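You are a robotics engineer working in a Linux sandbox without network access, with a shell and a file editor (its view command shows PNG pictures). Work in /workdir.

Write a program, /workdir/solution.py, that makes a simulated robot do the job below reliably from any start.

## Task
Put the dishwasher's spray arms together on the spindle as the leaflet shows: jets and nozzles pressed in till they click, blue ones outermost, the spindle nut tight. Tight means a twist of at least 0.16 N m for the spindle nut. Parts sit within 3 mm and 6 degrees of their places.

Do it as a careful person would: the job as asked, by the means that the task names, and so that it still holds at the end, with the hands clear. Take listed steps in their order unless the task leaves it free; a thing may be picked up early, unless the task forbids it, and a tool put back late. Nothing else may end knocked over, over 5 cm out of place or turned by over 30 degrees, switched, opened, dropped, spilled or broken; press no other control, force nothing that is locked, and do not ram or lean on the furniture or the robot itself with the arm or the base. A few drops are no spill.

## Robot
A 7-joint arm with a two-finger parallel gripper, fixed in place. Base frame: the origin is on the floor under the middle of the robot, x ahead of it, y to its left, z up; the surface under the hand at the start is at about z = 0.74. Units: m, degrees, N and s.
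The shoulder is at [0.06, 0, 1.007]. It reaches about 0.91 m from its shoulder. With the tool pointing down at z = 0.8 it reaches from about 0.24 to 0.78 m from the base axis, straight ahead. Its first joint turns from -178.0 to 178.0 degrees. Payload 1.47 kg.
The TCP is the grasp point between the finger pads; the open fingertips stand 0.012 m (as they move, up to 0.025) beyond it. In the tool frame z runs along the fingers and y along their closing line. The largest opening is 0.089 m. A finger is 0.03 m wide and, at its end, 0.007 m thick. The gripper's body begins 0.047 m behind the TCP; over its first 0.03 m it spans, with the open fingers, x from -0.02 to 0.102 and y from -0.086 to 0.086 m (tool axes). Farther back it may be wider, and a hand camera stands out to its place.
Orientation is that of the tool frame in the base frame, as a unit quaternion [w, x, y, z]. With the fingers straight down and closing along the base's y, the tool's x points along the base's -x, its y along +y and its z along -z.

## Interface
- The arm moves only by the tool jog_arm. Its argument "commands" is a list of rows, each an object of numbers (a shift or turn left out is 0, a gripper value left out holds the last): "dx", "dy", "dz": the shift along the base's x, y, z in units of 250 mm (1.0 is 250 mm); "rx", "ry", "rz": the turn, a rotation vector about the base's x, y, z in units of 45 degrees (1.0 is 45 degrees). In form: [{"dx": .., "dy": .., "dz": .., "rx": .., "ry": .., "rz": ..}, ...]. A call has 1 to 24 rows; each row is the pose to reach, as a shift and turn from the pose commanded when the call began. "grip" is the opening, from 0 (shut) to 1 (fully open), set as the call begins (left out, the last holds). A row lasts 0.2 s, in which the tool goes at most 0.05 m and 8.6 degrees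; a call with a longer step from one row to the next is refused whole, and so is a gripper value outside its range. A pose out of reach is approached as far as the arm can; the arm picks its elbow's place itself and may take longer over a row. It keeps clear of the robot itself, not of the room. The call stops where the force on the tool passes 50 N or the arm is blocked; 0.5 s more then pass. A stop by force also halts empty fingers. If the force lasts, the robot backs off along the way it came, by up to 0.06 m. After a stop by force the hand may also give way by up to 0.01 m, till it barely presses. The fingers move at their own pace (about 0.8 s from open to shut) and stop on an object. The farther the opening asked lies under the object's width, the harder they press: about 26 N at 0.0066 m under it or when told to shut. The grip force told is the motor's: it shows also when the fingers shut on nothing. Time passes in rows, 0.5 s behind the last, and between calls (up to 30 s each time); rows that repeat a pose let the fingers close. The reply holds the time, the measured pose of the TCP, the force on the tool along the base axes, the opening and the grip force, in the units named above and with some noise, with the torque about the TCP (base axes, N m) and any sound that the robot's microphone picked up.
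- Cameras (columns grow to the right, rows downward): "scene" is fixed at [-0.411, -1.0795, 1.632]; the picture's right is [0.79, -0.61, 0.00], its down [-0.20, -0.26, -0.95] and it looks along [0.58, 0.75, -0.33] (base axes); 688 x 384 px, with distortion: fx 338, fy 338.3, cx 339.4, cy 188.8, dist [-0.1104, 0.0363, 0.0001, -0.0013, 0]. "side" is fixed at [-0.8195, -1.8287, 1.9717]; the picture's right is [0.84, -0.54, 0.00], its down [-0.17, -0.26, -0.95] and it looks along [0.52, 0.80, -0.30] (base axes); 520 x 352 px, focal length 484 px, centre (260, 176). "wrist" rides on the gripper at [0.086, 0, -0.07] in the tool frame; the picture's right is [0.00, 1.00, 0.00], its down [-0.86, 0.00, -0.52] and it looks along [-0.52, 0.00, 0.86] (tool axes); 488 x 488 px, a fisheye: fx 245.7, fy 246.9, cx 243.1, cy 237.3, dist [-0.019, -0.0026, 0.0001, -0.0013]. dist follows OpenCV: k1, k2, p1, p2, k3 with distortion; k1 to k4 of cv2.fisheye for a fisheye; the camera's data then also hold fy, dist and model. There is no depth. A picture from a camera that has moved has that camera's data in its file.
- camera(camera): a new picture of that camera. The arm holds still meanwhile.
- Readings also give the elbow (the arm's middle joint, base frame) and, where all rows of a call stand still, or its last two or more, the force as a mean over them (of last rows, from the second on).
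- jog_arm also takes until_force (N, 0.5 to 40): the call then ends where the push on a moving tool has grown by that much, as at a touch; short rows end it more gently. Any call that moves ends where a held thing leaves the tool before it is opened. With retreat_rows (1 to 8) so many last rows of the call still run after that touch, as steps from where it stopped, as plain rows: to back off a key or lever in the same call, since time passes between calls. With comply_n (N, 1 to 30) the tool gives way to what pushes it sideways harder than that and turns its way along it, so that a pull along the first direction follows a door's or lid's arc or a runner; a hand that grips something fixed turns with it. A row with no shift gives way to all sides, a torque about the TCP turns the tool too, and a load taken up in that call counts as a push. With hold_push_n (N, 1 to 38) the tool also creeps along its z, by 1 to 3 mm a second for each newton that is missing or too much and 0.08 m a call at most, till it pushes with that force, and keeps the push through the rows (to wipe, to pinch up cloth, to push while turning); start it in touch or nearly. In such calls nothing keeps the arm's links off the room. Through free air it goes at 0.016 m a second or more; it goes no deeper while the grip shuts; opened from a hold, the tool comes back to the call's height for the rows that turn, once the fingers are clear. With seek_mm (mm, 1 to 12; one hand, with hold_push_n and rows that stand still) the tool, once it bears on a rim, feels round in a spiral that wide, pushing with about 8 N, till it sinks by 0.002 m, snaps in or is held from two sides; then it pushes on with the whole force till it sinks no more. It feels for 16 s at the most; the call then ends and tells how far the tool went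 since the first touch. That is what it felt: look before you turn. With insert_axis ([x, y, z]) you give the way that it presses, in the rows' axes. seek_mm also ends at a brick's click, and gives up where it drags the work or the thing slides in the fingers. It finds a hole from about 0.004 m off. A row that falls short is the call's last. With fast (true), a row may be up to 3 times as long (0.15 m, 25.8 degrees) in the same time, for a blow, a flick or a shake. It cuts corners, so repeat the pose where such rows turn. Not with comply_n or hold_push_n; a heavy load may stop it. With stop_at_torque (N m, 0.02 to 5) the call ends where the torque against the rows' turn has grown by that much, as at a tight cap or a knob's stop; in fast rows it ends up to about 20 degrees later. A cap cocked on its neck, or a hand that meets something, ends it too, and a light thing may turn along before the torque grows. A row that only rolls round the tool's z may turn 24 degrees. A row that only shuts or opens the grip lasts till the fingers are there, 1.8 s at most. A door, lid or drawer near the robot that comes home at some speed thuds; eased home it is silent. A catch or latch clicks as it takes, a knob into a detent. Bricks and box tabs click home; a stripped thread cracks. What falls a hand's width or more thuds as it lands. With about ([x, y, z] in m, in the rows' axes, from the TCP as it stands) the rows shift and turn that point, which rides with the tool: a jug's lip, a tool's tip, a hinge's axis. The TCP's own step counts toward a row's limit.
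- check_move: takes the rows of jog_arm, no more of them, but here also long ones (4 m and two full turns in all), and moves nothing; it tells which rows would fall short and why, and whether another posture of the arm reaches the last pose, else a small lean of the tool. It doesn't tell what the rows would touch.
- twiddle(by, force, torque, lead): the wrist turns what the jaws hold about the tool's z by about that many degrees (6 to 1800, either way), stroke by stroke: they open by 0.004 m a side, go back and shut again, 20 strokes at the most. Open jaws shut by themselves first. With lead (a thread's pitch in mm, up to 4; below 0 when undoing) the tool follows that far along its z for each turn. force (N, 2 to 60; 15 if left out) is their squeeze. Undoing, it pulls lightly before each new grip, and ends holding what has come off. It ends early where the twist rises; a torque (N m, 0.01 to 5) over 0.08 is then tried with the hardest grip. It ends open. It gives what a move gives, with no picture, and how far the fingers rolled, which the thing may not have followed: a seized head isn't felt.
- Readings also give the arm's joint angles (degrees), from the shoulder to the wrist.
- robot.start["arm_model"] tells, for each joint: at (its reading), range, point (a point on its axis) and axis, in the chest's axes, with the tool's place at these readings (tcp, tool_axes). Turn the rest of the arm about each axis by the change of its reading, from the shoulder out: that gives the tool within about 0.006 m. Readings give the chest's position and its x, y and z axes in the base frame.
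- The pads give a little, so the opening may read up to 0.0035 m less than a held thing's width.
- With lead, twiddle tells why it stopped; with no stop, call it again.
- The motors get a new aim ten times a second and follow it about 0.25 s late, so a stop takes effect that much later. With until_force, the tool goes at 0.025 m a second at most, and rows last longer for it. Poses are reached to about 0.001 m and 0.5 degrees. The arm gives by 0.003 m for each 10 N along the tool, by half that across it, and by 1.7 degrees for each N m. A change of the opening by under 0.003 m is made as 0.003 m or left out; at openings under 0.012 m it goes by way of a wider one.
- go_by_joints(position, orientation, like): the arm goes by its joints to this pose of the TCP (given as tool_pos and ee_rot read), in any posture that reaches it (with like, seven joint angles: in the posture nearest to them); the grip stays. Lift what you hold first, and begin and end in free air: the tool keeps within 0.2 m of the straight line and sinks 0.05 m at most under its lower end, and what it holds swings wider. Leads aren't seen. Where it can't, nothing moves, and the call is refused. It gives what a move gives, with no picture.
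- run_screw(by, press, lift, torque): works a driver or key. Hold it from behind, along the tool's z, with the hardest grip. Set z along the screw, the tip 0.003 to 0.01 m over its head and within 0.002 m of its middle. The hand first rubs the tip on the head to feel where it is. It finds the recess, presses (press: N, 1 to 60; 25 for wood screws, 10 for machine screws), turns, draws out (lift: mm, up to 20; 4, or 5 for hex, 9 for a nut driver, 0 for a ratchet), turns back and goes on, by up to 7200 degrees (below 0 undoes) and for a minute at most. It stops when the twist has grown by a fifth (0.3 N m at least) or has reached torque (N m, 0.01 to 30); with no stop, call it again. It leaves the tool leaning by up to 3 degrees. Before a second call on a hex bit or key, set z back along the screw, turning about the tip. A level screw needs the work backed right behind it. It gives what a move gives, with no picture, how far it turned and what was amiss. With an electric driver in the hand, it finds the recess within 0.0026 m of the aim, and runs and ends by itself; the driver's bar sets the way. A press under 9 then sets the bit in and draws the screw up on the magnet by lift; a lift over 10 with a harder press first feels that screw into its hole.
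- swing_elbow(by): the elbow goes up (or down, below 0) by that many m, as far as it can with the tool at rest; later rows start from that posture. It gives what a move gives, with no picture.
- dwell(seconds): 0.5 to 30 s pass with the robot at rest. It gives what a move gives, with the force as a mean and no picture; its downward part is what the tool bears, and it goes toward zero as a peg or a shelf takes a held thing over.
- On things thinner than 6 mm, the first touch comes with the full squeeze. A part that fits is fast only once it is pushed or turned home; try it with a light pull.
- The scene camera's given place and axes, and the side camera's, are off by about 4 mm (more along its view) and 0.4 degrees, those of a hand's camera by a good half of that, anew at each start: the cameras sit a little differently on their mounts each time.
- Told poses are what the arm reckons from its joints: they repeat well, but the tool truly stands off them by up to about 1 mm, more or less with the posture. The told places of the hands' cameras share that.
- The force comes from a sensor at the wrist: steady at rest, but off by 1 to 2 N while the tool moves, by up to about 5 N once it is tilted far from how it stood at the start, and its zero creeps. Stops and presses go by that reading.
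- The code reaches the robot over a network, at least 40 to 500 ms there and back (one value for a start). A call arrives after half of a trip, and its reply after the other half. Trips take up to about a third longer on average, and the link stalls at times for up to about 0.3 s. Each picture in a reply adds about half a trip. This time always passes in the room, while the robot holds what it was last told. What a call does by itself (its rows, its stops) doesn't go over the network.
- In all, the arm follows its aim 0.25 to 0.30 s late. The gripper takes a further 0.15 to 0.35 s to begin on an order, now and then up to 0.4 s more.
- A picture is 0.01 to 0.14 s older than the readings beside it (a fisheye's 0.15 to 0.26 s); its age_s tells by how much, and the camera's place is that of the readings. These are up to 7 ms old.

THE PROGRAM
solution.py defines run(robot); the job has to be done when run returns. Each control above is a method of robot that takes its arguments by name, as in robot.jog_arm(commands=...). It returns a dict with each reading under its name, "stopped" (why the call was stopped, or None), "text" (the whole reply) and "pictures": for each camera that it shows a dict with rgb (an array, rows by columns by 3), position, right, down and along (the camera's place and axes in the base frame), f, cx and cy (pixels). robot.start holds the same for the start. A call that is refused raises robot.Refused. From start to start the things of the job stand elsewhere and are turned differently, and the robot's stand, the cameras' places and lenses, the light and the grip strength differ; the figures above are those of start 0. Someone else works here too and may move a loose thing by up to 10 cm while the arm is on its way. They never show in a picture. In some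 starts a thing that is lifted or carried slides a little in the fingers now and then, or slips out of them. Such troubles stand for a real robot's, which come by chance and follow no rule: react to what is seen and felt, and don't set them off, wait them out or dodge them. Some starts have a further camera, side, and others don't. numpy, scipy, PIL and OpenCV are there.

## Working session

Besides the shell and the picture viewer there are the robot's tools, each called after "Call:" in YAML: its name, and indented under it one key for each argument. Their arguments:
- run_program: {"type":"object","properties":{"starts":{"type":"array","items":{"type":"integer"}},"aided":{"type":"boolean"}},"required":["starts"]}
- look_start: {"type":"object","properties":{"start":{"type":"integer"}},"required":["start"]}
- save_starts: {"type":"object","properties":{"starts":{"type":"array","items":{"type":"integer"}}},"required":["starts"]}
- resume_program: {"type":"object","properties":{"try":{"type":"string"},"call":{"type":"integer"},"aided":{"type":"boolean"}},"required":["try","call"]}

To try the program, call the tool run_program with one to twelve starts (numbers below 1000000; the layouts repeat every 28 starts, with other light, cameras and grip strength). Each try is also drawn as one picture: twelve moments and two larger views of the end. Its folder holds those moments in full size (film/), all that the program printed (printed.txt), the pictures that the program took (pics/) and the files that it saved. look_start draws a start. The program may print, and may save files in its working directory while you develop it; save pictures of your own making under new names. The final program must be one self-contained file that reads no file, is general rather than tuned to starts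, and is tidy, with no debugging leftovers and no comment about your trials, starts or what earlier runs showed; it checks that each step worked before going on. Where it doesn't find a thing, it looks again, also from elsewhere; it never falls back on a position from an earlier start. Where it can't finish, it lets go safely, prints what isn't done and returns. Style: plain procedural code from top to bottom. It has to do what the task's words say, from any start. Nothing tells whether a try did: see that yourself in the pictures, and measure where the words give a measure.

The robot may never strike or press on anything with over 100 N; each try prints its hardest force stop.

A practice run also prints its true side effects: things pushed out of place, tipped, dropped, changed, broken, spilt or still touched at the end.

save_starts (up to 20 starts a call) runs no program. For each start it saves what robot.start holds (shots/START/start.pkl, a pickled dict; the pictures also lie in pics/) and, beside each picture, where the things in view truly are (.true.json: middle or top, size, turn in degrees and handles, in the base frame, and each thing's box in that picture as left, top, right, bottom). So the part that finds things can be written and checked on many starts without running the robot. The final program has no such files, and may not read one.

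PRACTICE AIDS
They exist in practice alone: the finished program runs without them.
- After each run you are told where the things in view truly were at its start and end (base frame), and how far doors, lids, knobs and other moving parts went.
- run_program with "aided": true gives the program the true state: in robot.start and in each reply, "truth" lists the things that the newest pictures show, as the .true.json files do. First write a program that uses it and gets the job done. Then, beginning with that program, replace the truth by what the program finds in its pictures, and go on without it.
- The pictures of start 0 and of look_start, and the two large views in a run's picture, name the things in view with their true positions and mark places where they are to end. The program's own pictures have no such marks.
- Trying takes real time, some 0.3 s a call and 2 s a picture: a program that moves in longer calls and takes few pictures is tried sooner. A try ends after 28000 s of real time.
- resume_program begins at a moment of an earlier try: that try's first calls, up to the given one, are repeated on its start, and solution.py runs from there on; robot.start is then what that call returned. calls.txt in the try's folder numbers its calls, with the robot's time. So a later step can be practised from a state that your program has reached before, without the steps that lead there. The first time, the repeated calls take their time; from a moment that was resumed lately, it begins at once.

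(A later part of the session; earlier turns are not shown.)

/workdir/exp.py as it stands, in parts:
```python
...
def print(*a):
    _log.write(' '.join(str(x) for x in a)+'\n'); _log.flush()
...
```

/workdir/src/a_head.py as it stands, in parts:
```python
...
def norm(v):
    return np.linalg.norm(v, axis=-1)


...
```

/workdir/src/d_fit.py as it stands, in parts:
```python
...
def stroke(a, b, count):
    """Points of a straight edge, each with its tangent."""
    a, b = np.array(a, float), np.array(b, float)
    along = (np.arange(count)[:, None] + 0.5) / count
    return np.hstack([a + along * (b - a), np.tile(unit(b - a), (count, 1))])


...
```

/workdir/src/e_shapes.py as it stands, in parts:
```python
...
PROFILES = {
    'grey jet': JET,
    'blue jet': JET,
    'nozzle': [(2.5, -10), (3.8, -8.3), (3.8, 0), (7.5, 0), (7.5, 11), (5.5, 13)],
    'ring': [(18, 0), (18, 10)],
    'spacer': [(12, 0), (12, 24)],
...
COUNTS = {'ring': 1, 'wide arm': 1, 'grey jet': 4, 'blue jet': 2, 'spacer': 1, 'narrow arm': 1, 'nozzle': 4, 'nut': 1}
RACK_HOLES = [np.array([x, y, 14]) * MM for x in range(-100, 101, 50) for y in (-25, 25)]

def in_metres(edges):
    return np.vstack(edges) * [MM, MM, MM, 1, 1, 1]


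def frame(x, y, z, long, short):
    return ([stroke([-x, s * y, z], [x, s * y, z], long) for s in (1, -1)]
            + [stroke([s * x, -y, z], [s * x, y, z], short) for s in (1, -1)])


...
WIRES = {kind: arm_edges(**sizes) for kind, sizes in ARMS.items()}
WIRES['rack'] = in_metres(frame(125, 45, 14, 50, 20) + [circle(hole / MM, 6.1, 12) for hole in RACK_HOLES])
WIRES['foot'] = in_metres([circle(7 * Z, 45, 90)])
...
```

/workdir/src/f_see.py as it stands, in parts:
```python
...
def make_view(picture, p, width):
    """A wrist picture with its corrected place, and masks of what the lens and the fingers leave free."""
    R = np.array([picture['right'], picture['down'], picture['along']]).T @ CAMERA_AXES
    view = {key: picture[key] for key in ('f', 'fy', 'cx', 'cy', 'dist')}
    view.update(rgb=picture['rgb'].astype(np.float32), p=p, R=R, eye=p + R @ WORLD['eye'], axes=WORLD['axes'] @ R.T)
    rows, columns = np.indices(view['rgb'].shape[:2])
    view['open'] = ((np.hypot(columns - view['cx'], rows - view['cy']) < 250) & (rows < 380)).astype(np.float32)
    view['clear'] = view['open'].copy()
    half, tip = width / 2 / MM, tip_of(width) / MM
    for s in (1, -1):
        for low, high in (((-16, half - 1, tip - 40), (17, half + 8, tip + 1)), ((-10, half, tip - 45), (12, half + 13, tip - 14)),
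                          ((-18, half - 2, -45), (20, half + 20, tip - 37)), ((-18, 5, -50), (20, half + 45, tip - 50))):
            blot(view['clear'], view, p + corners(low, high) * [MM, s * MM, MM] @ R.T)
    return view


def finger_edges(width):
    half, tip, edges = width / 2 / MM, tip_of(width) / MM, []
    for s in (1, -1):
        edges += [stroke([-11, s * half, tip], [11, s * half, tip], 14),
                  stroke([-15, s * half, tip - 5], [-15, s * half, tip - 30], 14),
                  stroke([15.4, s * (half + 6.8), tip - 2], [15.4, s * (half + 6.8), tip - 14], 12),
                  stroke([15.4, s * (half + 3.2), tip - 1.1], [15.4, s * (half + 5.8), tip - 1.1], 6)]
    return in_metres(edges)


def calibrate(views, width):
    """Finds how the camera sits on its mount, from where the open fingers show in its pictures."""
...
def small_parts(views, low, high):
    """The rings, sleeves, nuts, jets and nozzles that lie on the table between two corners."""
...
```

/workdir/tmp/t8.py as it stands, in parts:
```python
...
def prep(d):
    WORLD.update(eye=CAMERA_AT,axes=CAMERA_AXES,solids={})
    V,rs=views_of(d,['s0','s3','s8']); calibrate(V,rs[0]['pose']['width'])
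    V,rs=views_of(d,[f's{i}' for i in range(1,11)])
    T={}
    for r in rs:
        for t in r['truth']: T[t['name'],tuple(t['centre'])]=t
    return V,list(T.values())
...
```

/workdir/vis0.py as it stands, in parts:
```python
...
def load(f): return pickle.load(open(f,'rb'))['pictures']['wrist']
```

```bash
cd /workdir; python3 - <<'E'
s=open('src/f_see.py').read()
old=s[s.index("        edges += [stroke([-11"):s.index("    return in_metres(edges)\n\n\ndef calibrate")]
new='''        edges += [stroke([-10, s * half, tip - 1.8], [12, s * half, tip - 1.8], 14),
                  stroke([-13.9, s * half, tip - 7], [-13.9, s * half, tip - 32], 14),
                  stroke([16.5, s * (half + 6.8), tip - 4], [16.5, s * (half + 6.8), tip - 16], 12),
                  stroke([16.5, s * (half + 3.2), tip - 2.9], [16.5, s * (half + 5.8), tip - 2.9], 6)]
'''
s=s.replace(old,new).replace("((-16, half - 1, tip - 40), (17, half + 8, tip + 1))","((-16, half - 1, tip - 42), (18, half + 8, tip - 1))")
open('src/f_see.py','w').write(s)
s=open('src/e_shapes.py').read()
s=s.replace("np.array([x, y, 14])","np.array([x, y, 16])").replace("frame(125, 45, 14,","frame(125, 45, 16,")
open('src/e_shapes.py','w').write(s)
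E
cat > tmp/t10.py <<'E'
exec(open('tmp/t8.py').read().split("if __name__")[0])
NAMES={'ring':'bearing ring','spacer':'spacer sleeve','nut':'spindle nut','grey jet':'grey wash jet','blue jet':'blue drive jet','nozzle':'brass rinse nozzle'}
def centre(t): return t['p']+t['R'][:,2]*MM*(PROFILES[t['kind']][0][1]+PROFILES[t['kind']][-1][1])/2
for d in sorted(glob.glob('runs/01[34]_*')):
    V,T=prep(d); WORLD['solids']=S=pickle.load(open(f'tmp/S{d[5:]}.pkl','rb')); sp=S['foot'][0]; t0=time.time()
    P=small_parts(V,(0.28,sp[1]-0.5),(0.98,sp[1]+0.55))
    print(d,len(P),'%.1fs'%(time.time()-t0)); used=set(); good=[]
    for p in sorted(P,key=lambda p:-p['merit']):
        c=centre(p); t=min(T,key=lambda t:norm(c-t['centre'])); e=(c-t['centre'])/MM; ok=NAMES[p['kind']]==t['name'] and norm(e)<3
        if ok: used.add(id(t)); good.append('%s%.2f/%.2f/%.1f'%(p['kind'][:2],p['match'],p['support'],p['shade']))
        else: print('    BAD',p['kind'],(c-sp)/MM,'Rz %.2f'%p['R'][2,2],'m %.2f s %.2f sh %.2f'%(p['match'],p['support'],p['shade']),t['name'],e)
    print('   ',*good)
    for t in T:
        if t['name'] in NAMES.values() and id(t) not in used: print('    MISSED',t['name'],t['centre'],t['tilt'])
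E
python3 tmp/t10.py
```

```text
runs/013_start1 16 3.0s
    BAD spacer [ 79.7 559.4  10.4] Rz -0.02 m 0.55 s 0.51 sh 0.73 portion ring [89.6 69.2  5.8]
    BAD ring [-104.1  488.2   16.5] Rz -0.03 m 0.61 s 0.38 sh 0.45 red knob [-4.2 -1.9  3.9]
    BAD nozzle [-12.2 485.2   6.1] Rz 0.00 m 0.30 s 0.44 sh 0.51 portion ring [-2.3 -5.   1.5]
    bl0.80/0.99/0.3 ri0.83/0.95/0.4 bl0.80/0.98/0.5 no0.79/0.89/0.4 gr0.71/0.96/0.4 gr0.72/0.95/0.4 gr0.70/0.97/0.4 nu0.77/0.88/0.6 sp0.74/0.88/0.8 no0.77/0.84/0.4 no0.73/0.87/0.8 no0.78/0.76/0.0 gr0.35/0.71/0.5
runs/013_start11 14 2.8s
    BAD spacer [ 79.9 556.9   9.6] Rz -0.03 m 0.46 s 0.54 sh 0.80 swivel spout [ 0.  24.7 -3.3]
    BAD ring [-104.6  486.9   15.9] Rz -0.01 m 0.57 s 0.36 sh 0.45 red knob [-4.5 -3.3  4. ]
    bl0.80/0.98/0.4 no0.76/0.96/0.6 gr0.72/0.99/0.4 sp0.74/0.97/1.1 gr0.72/0.99/0.4 gr0.70/1.00/0.4 no0.74/0.95/0.1 ri0.70/0.96/0.4 nu0.78/0.88/0.8 no0.76/0.90/0.4 no0.72/0.94/0.5 gr0.68/0.95/0.4
    MISSED blue drive jet [0.65, 0.235, 0.758] 0
runs/013_start3 17 4.1s
    BAD nozzle [ 55.2 128.2   5.7] Rz 0.01 m 0.75 s 0.75 sh 0.42 brass rinse nozzle [3.1 0.6 0. ]
    BAD ring [-97.1 493.2  16.7] Rz 0.00 m 0.63 s 0.46 sh 0.37 red knob [3.7 3.7 4. ]
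    BAD spacer [ 78.8 556.5  10.4] Rz -0.02 m 0.42 s 0.60 sh 0.92 portion ring [89.6 66.9  5.8]
    BAD nut [ -59.9 -505.3   14.7] Rz 0.00 m 0.53 s 0.31 sh 0.67 axle rod [ 86.9 125.1  -0.9]
    BAD nozzle [-13.9 487.7   6.2] Rz 0.01 m 0.34 s 0.45 sh 0.64 portion ring [-3.1 -1.9  1.5]
    bl0.82/0.98/0.3 bl0.80/0.98/0.3 no0.77/0.96/0.7 gr0.72/0.99/0.4 gr0.73/0.97/0.3 ri0.76/0.93/0.3 no0.75/0.89/0.4 nu0.72/0.89/0.6 sp0.67/0.90/0.6 gr0.62/0.86/0.3 no0.74/0.68/0.7 gr0.66/0.74/0.5
    MISSED brass rinse nozzle [0.703, 0.223, 0.747] 90
runs/013_start4 17 3.6s
    BAD ring [-98.9 491.8  17.6] Rz 0.03 m 0.58 s 0.45 sh 0.39 red knob [0.5 2.3 4. ]
    BAD nut [ 80.7 559.5  15.7] Rz 0.01 m 0.52 s 0.50 sh 0.83 portion ring [90.1 70.  10.1]
    BAD spacer [ -56.6 -503.2   11.7] Rz 0.00 m 0.55 s 0.32 sh 0.72 axle rod [ 88.8 127.3  -4.8]
    BAD nozzle [-13.3 485.5   7.2] Rz -0.01 m 0.33 s 0.51 sh 0.34 portion ring [-3.9 -4.   1.6]
    bl0.79/0.97/0.3 no0.77/0.96/0.6 bl0.79/0.93/0.4 gr0.72/0.97/0.4 gr0.69/0.98/0.4 no0.72/0.89/0.4 gr0.67/0.94/0.4 no0.69/0.92/0.4 sp0.65/0.94/1.1 ri0.72/0.86/0.2 nu0.73/0.84/0.7 gr0.70/0.87/0.4 no0.68/0.67/0.3
runs/014_start0 19 3.0s
    BAD ring [-97.6 483.7  16.3] Rz -0.02 m 0.62 s 0.38 sh 0.51 red knob [ 1.9 -5.9  3.9]
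    BAD spacer [ 80.2 556.3  10.3] Rz 0.00 m 0.50 s 0.45 sh 0.57 portion ring [ 89.7 -13.4   5.9]
    BAD nut [208.3 556.9  14.3] Rz 0.01 m 0.30 s 0.35 sh 0.98 portion ring [217.8 -12.8   9.9]
    BAD nozzle [  0.5 308.6   5.8] Rz 0.00 m 0.31 s 0.30 sh 0.16 grey wash jet [-14.  -67.   -1.5]
    BAD nozzle [ 16.  307.7   5.8] Rz -0.01 m 0.31 s 0.25 sh 0.15 grey wash jet [  1.6 -67.9  -1.6]
    BAD nozzle [-14.3 307.8   5.8] Rz -0.00 m 0.31 s 0.24 sh 0.18 grey wash jet [-28.8 -67.9  -1.5]
    sp0.79/0.97/1.1 bl0.79/0.97/0.3 no0.79/0.95/0.7 ri0.76/0.97/0.3 no0.77/0.94/0.6 gr0.74/0.96/0.4 no0.78/0.91/0.5 gr0.72/0.96/0.3 gr0.71/0.97/0.3 gr0.72/0.95/0.5 no0.78/0.90/0.8 nu0.76/0.87/0.7 bl0.38/0.95/0.4
runs/014_start13 15 2.7s
    BAD spacer [ 79.9 558.3  10.2] Rz -0.00 m 0.58 s 0.47 sh 0.74 portion ring [ 89.9 -11.6   5.9]
    BAD ring [-104.8  489.8   16.2] Rz -0.00 m 0.59 s 0.39 sh 0.43 red knob [-4.8 -0.2  4. ]
    ri0.77/0.95/0.2 gr0.72/0.98/0.4 gr0.73/0.96/0.4 no0.77/0.92/0.6 no0.73/0.95/0.7 sp0.73/0.94/1.0 no0.73/0.94/0.4 no0.75/0.91/0.6 gr0.70/0.93/0.5 bl0.79/0.84/0.4 bl0.68/0.86/0.5 nu0.63/0.89/0.5 gr0.57/0.84/0.5
runs/014_start15 16 2.8s
    BAD ring [-99.9 497.2  15.6] Rz 0.01 m 0.60 s 0.35 sh 0.35 red knob [0.8 7.  4.1]
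    BAD nut [ 81.7 558.7  13.7] Rz 0.02 m 0.50 s 0.40 sh 0.73 portion ring [ 92.4 -11.4  10.2]
    BAD spacer [209.3 555.3   9.5] Rz 0.00 m 0.30 s 0.42 sh 1.20 portion ring [220.  -14.8   6. ]
    bl0.79/0.99/0.5 bl0.78/0.99/0.6 no0.79/0.95/0.4 gr0.75/0.99/0.4 gr0.73/0.99/0.4 no0.80/0.92/0.6 gr0.72/0.98/0.4 no0.76/0.94/0.7 sp0.73/0.95/0.9 ri0.69/0.98/0.2 no0.71/0.85/0.5 nu0.71/0.84/0.6 gr0.57/0.60/0.5
runs/014_start18 14 2.9s
    BAD ring [-103.5  489.8   15.5] Rz -0.00 m 0.60 s 0.39 sh 0.42 red knob [-4.1 -0.3  3.9]
    BAD spacer [ 81.7 560.2   9.9] Rz 0.02 m 0.52 s 0.44 sh 0.72 portion ring [91.  -9.9  6.3]
    bl0.76/0.88/0.3 ri0.73/0.88/0.2 gr0.72/0.90/0.4 bl0.75/0.84/0.3 gr0.62/0.97/0.3 gr0.68/0.90/0.5 no0.72/0.84/0.9 no0.74/0.75/0.5 gr0.59/0.88/0.4 no0.73/0.74/0.5 nu0.68/0.68/0.8 sp0.57/0.77/0.5
    MISSED brass rinse nozzle [0.71, -0.074, 0.747] 90
runs/014_start22 16 3.1s
    BAD ring [-97.8 484.7   3.1] Rz 1.00 m 0.62 s 0.43 sh 0.37 red knob [ 1.4 -4.7 -8.8]
    BAD spacer [ 81.5 557.8  10.8] Rz 0.05 m 0.61 s 0.39 sh 0.73 portion ring [ 90.7 -11.7   6.9]
    BAD nozzle [-13.  484.7   5.4] Rz 0.00 m 0.31 s 0.44 sh 0.51 portion ring [-3.8 -4.7  1.5]
    bl0.78/0.95/0.3 ri0.76/0.94/0.3 bl0.77/0.92/0.5 no0.76/0.89/0.7 no0.74/0.91/0.6 no0.73/0.90/0.3 gr0.69/0.94/0.4 gr0.63/0.92/0.5 gr0.65/0.89/0.4 no0.76/0.78/0.4 sp0.71/0.80/0.9 nu0.66/0.80/0.6 gr0.54/0.70/0.4
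runs/014_start25 15 2.8s
    BAD ring [-106.6  491.5   16.8] Rz -0.01 m 0.59 s 0.39 sh 0.41 red knob [-6.2  1.9  3.9]
    BAD nut [ 80.7 559.4  14.7] Rz -0.01 m 0.48 s 0.38 sh 0.69 portion ring [91.2 69.7  9.9]
    bl0.79/0.95/0.4 bl0.75/0.96/0.3 no0.71/0.95/0.9 gr0.67/0.96/0.4 no0.75/0.88/0.8 gr0.66/0.97/0.3 gr0.66/0.97/0.4 no0.74/0.87/0.8 sp0.67/0.89/0.9 no0.71/0.83/0.5 ri0.58/0.94/0.1 nu0.64/0.87/0.5 gr0.58/0.91/0.4
runs/014_start7 17 3.5s
    BAD nut [ 80.1 558.4  15. ] Rz 0.01 m 0.60 s 0.47 sh 0.80 portion ring [ 90.  -11.1  10.2]
    BAD ring [-106.9  487.    16.8] Rz -0.01 m 0.61 s 0.29 sh 0.67 red knob [-7.  -2.5  4. ]
    BAD grey jet [-421.9  -30.     7.8] Rz 0.00 m 0.42 s 0.30 sh 1.83 spindle nut [-202.    -8.5    0. ]
    BAD grey jet [225.7 554.    7.7] Rz -0.00 m 0.30 s 0.39 sh 0.97 portion ring [235.5 -15.5   2.9]
    bl0.80/0.96/0.4 bl0.78/0.97/0.4 sp0.74/0.94/1.3 no0.72/0.95/0.1 no0.73/0.93/0.3 gr0.69/0.96/0.6 gr0.67/0.98/0.4 gr0.67/0.96/0.4 gr0.64/0.96/0.3 no0.76/0.82/0.4 ri0.57/0.96/0.1 no0.59/0.87/0.4 nu0.60/0.85/0.6
runs/014_start9 16 2.7s
    BAD spacer [ 79.7 559.4  10.1] Rz 0.00 m 0.56 s 0.46 sh 0.74 portion ring [89.3 69.5  5.8]
    BAD ring [-104.7  489.2   16.2] Rz -0.02 m 0.58 s 0.39 sh 0.42 red knob [-5.2 -0.8  3.9]
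    BAD nozzle [-12.5 485.9   5.7] Rz 0.01 m 0.30 s 0.42 sh 0.47 portion ring [-2.9 -4.   1.5]
    bl0.80/0.99/0.5 bl0.79/0.98/0.6 no0.80/0.96/0.7 ri0.78/0.98/0.4 gr0.72/0.98/0.6 no0.77/0.91/0.1 gr0.70/0.98/0.5 gr0.71/0.97/0.4 gr0.68/0.98/0.5 sp0.72/0.93/1.2 no0.78/0.86/0.5 no0.76/0.89/0.5 nu0.71/0.88/0.6
```

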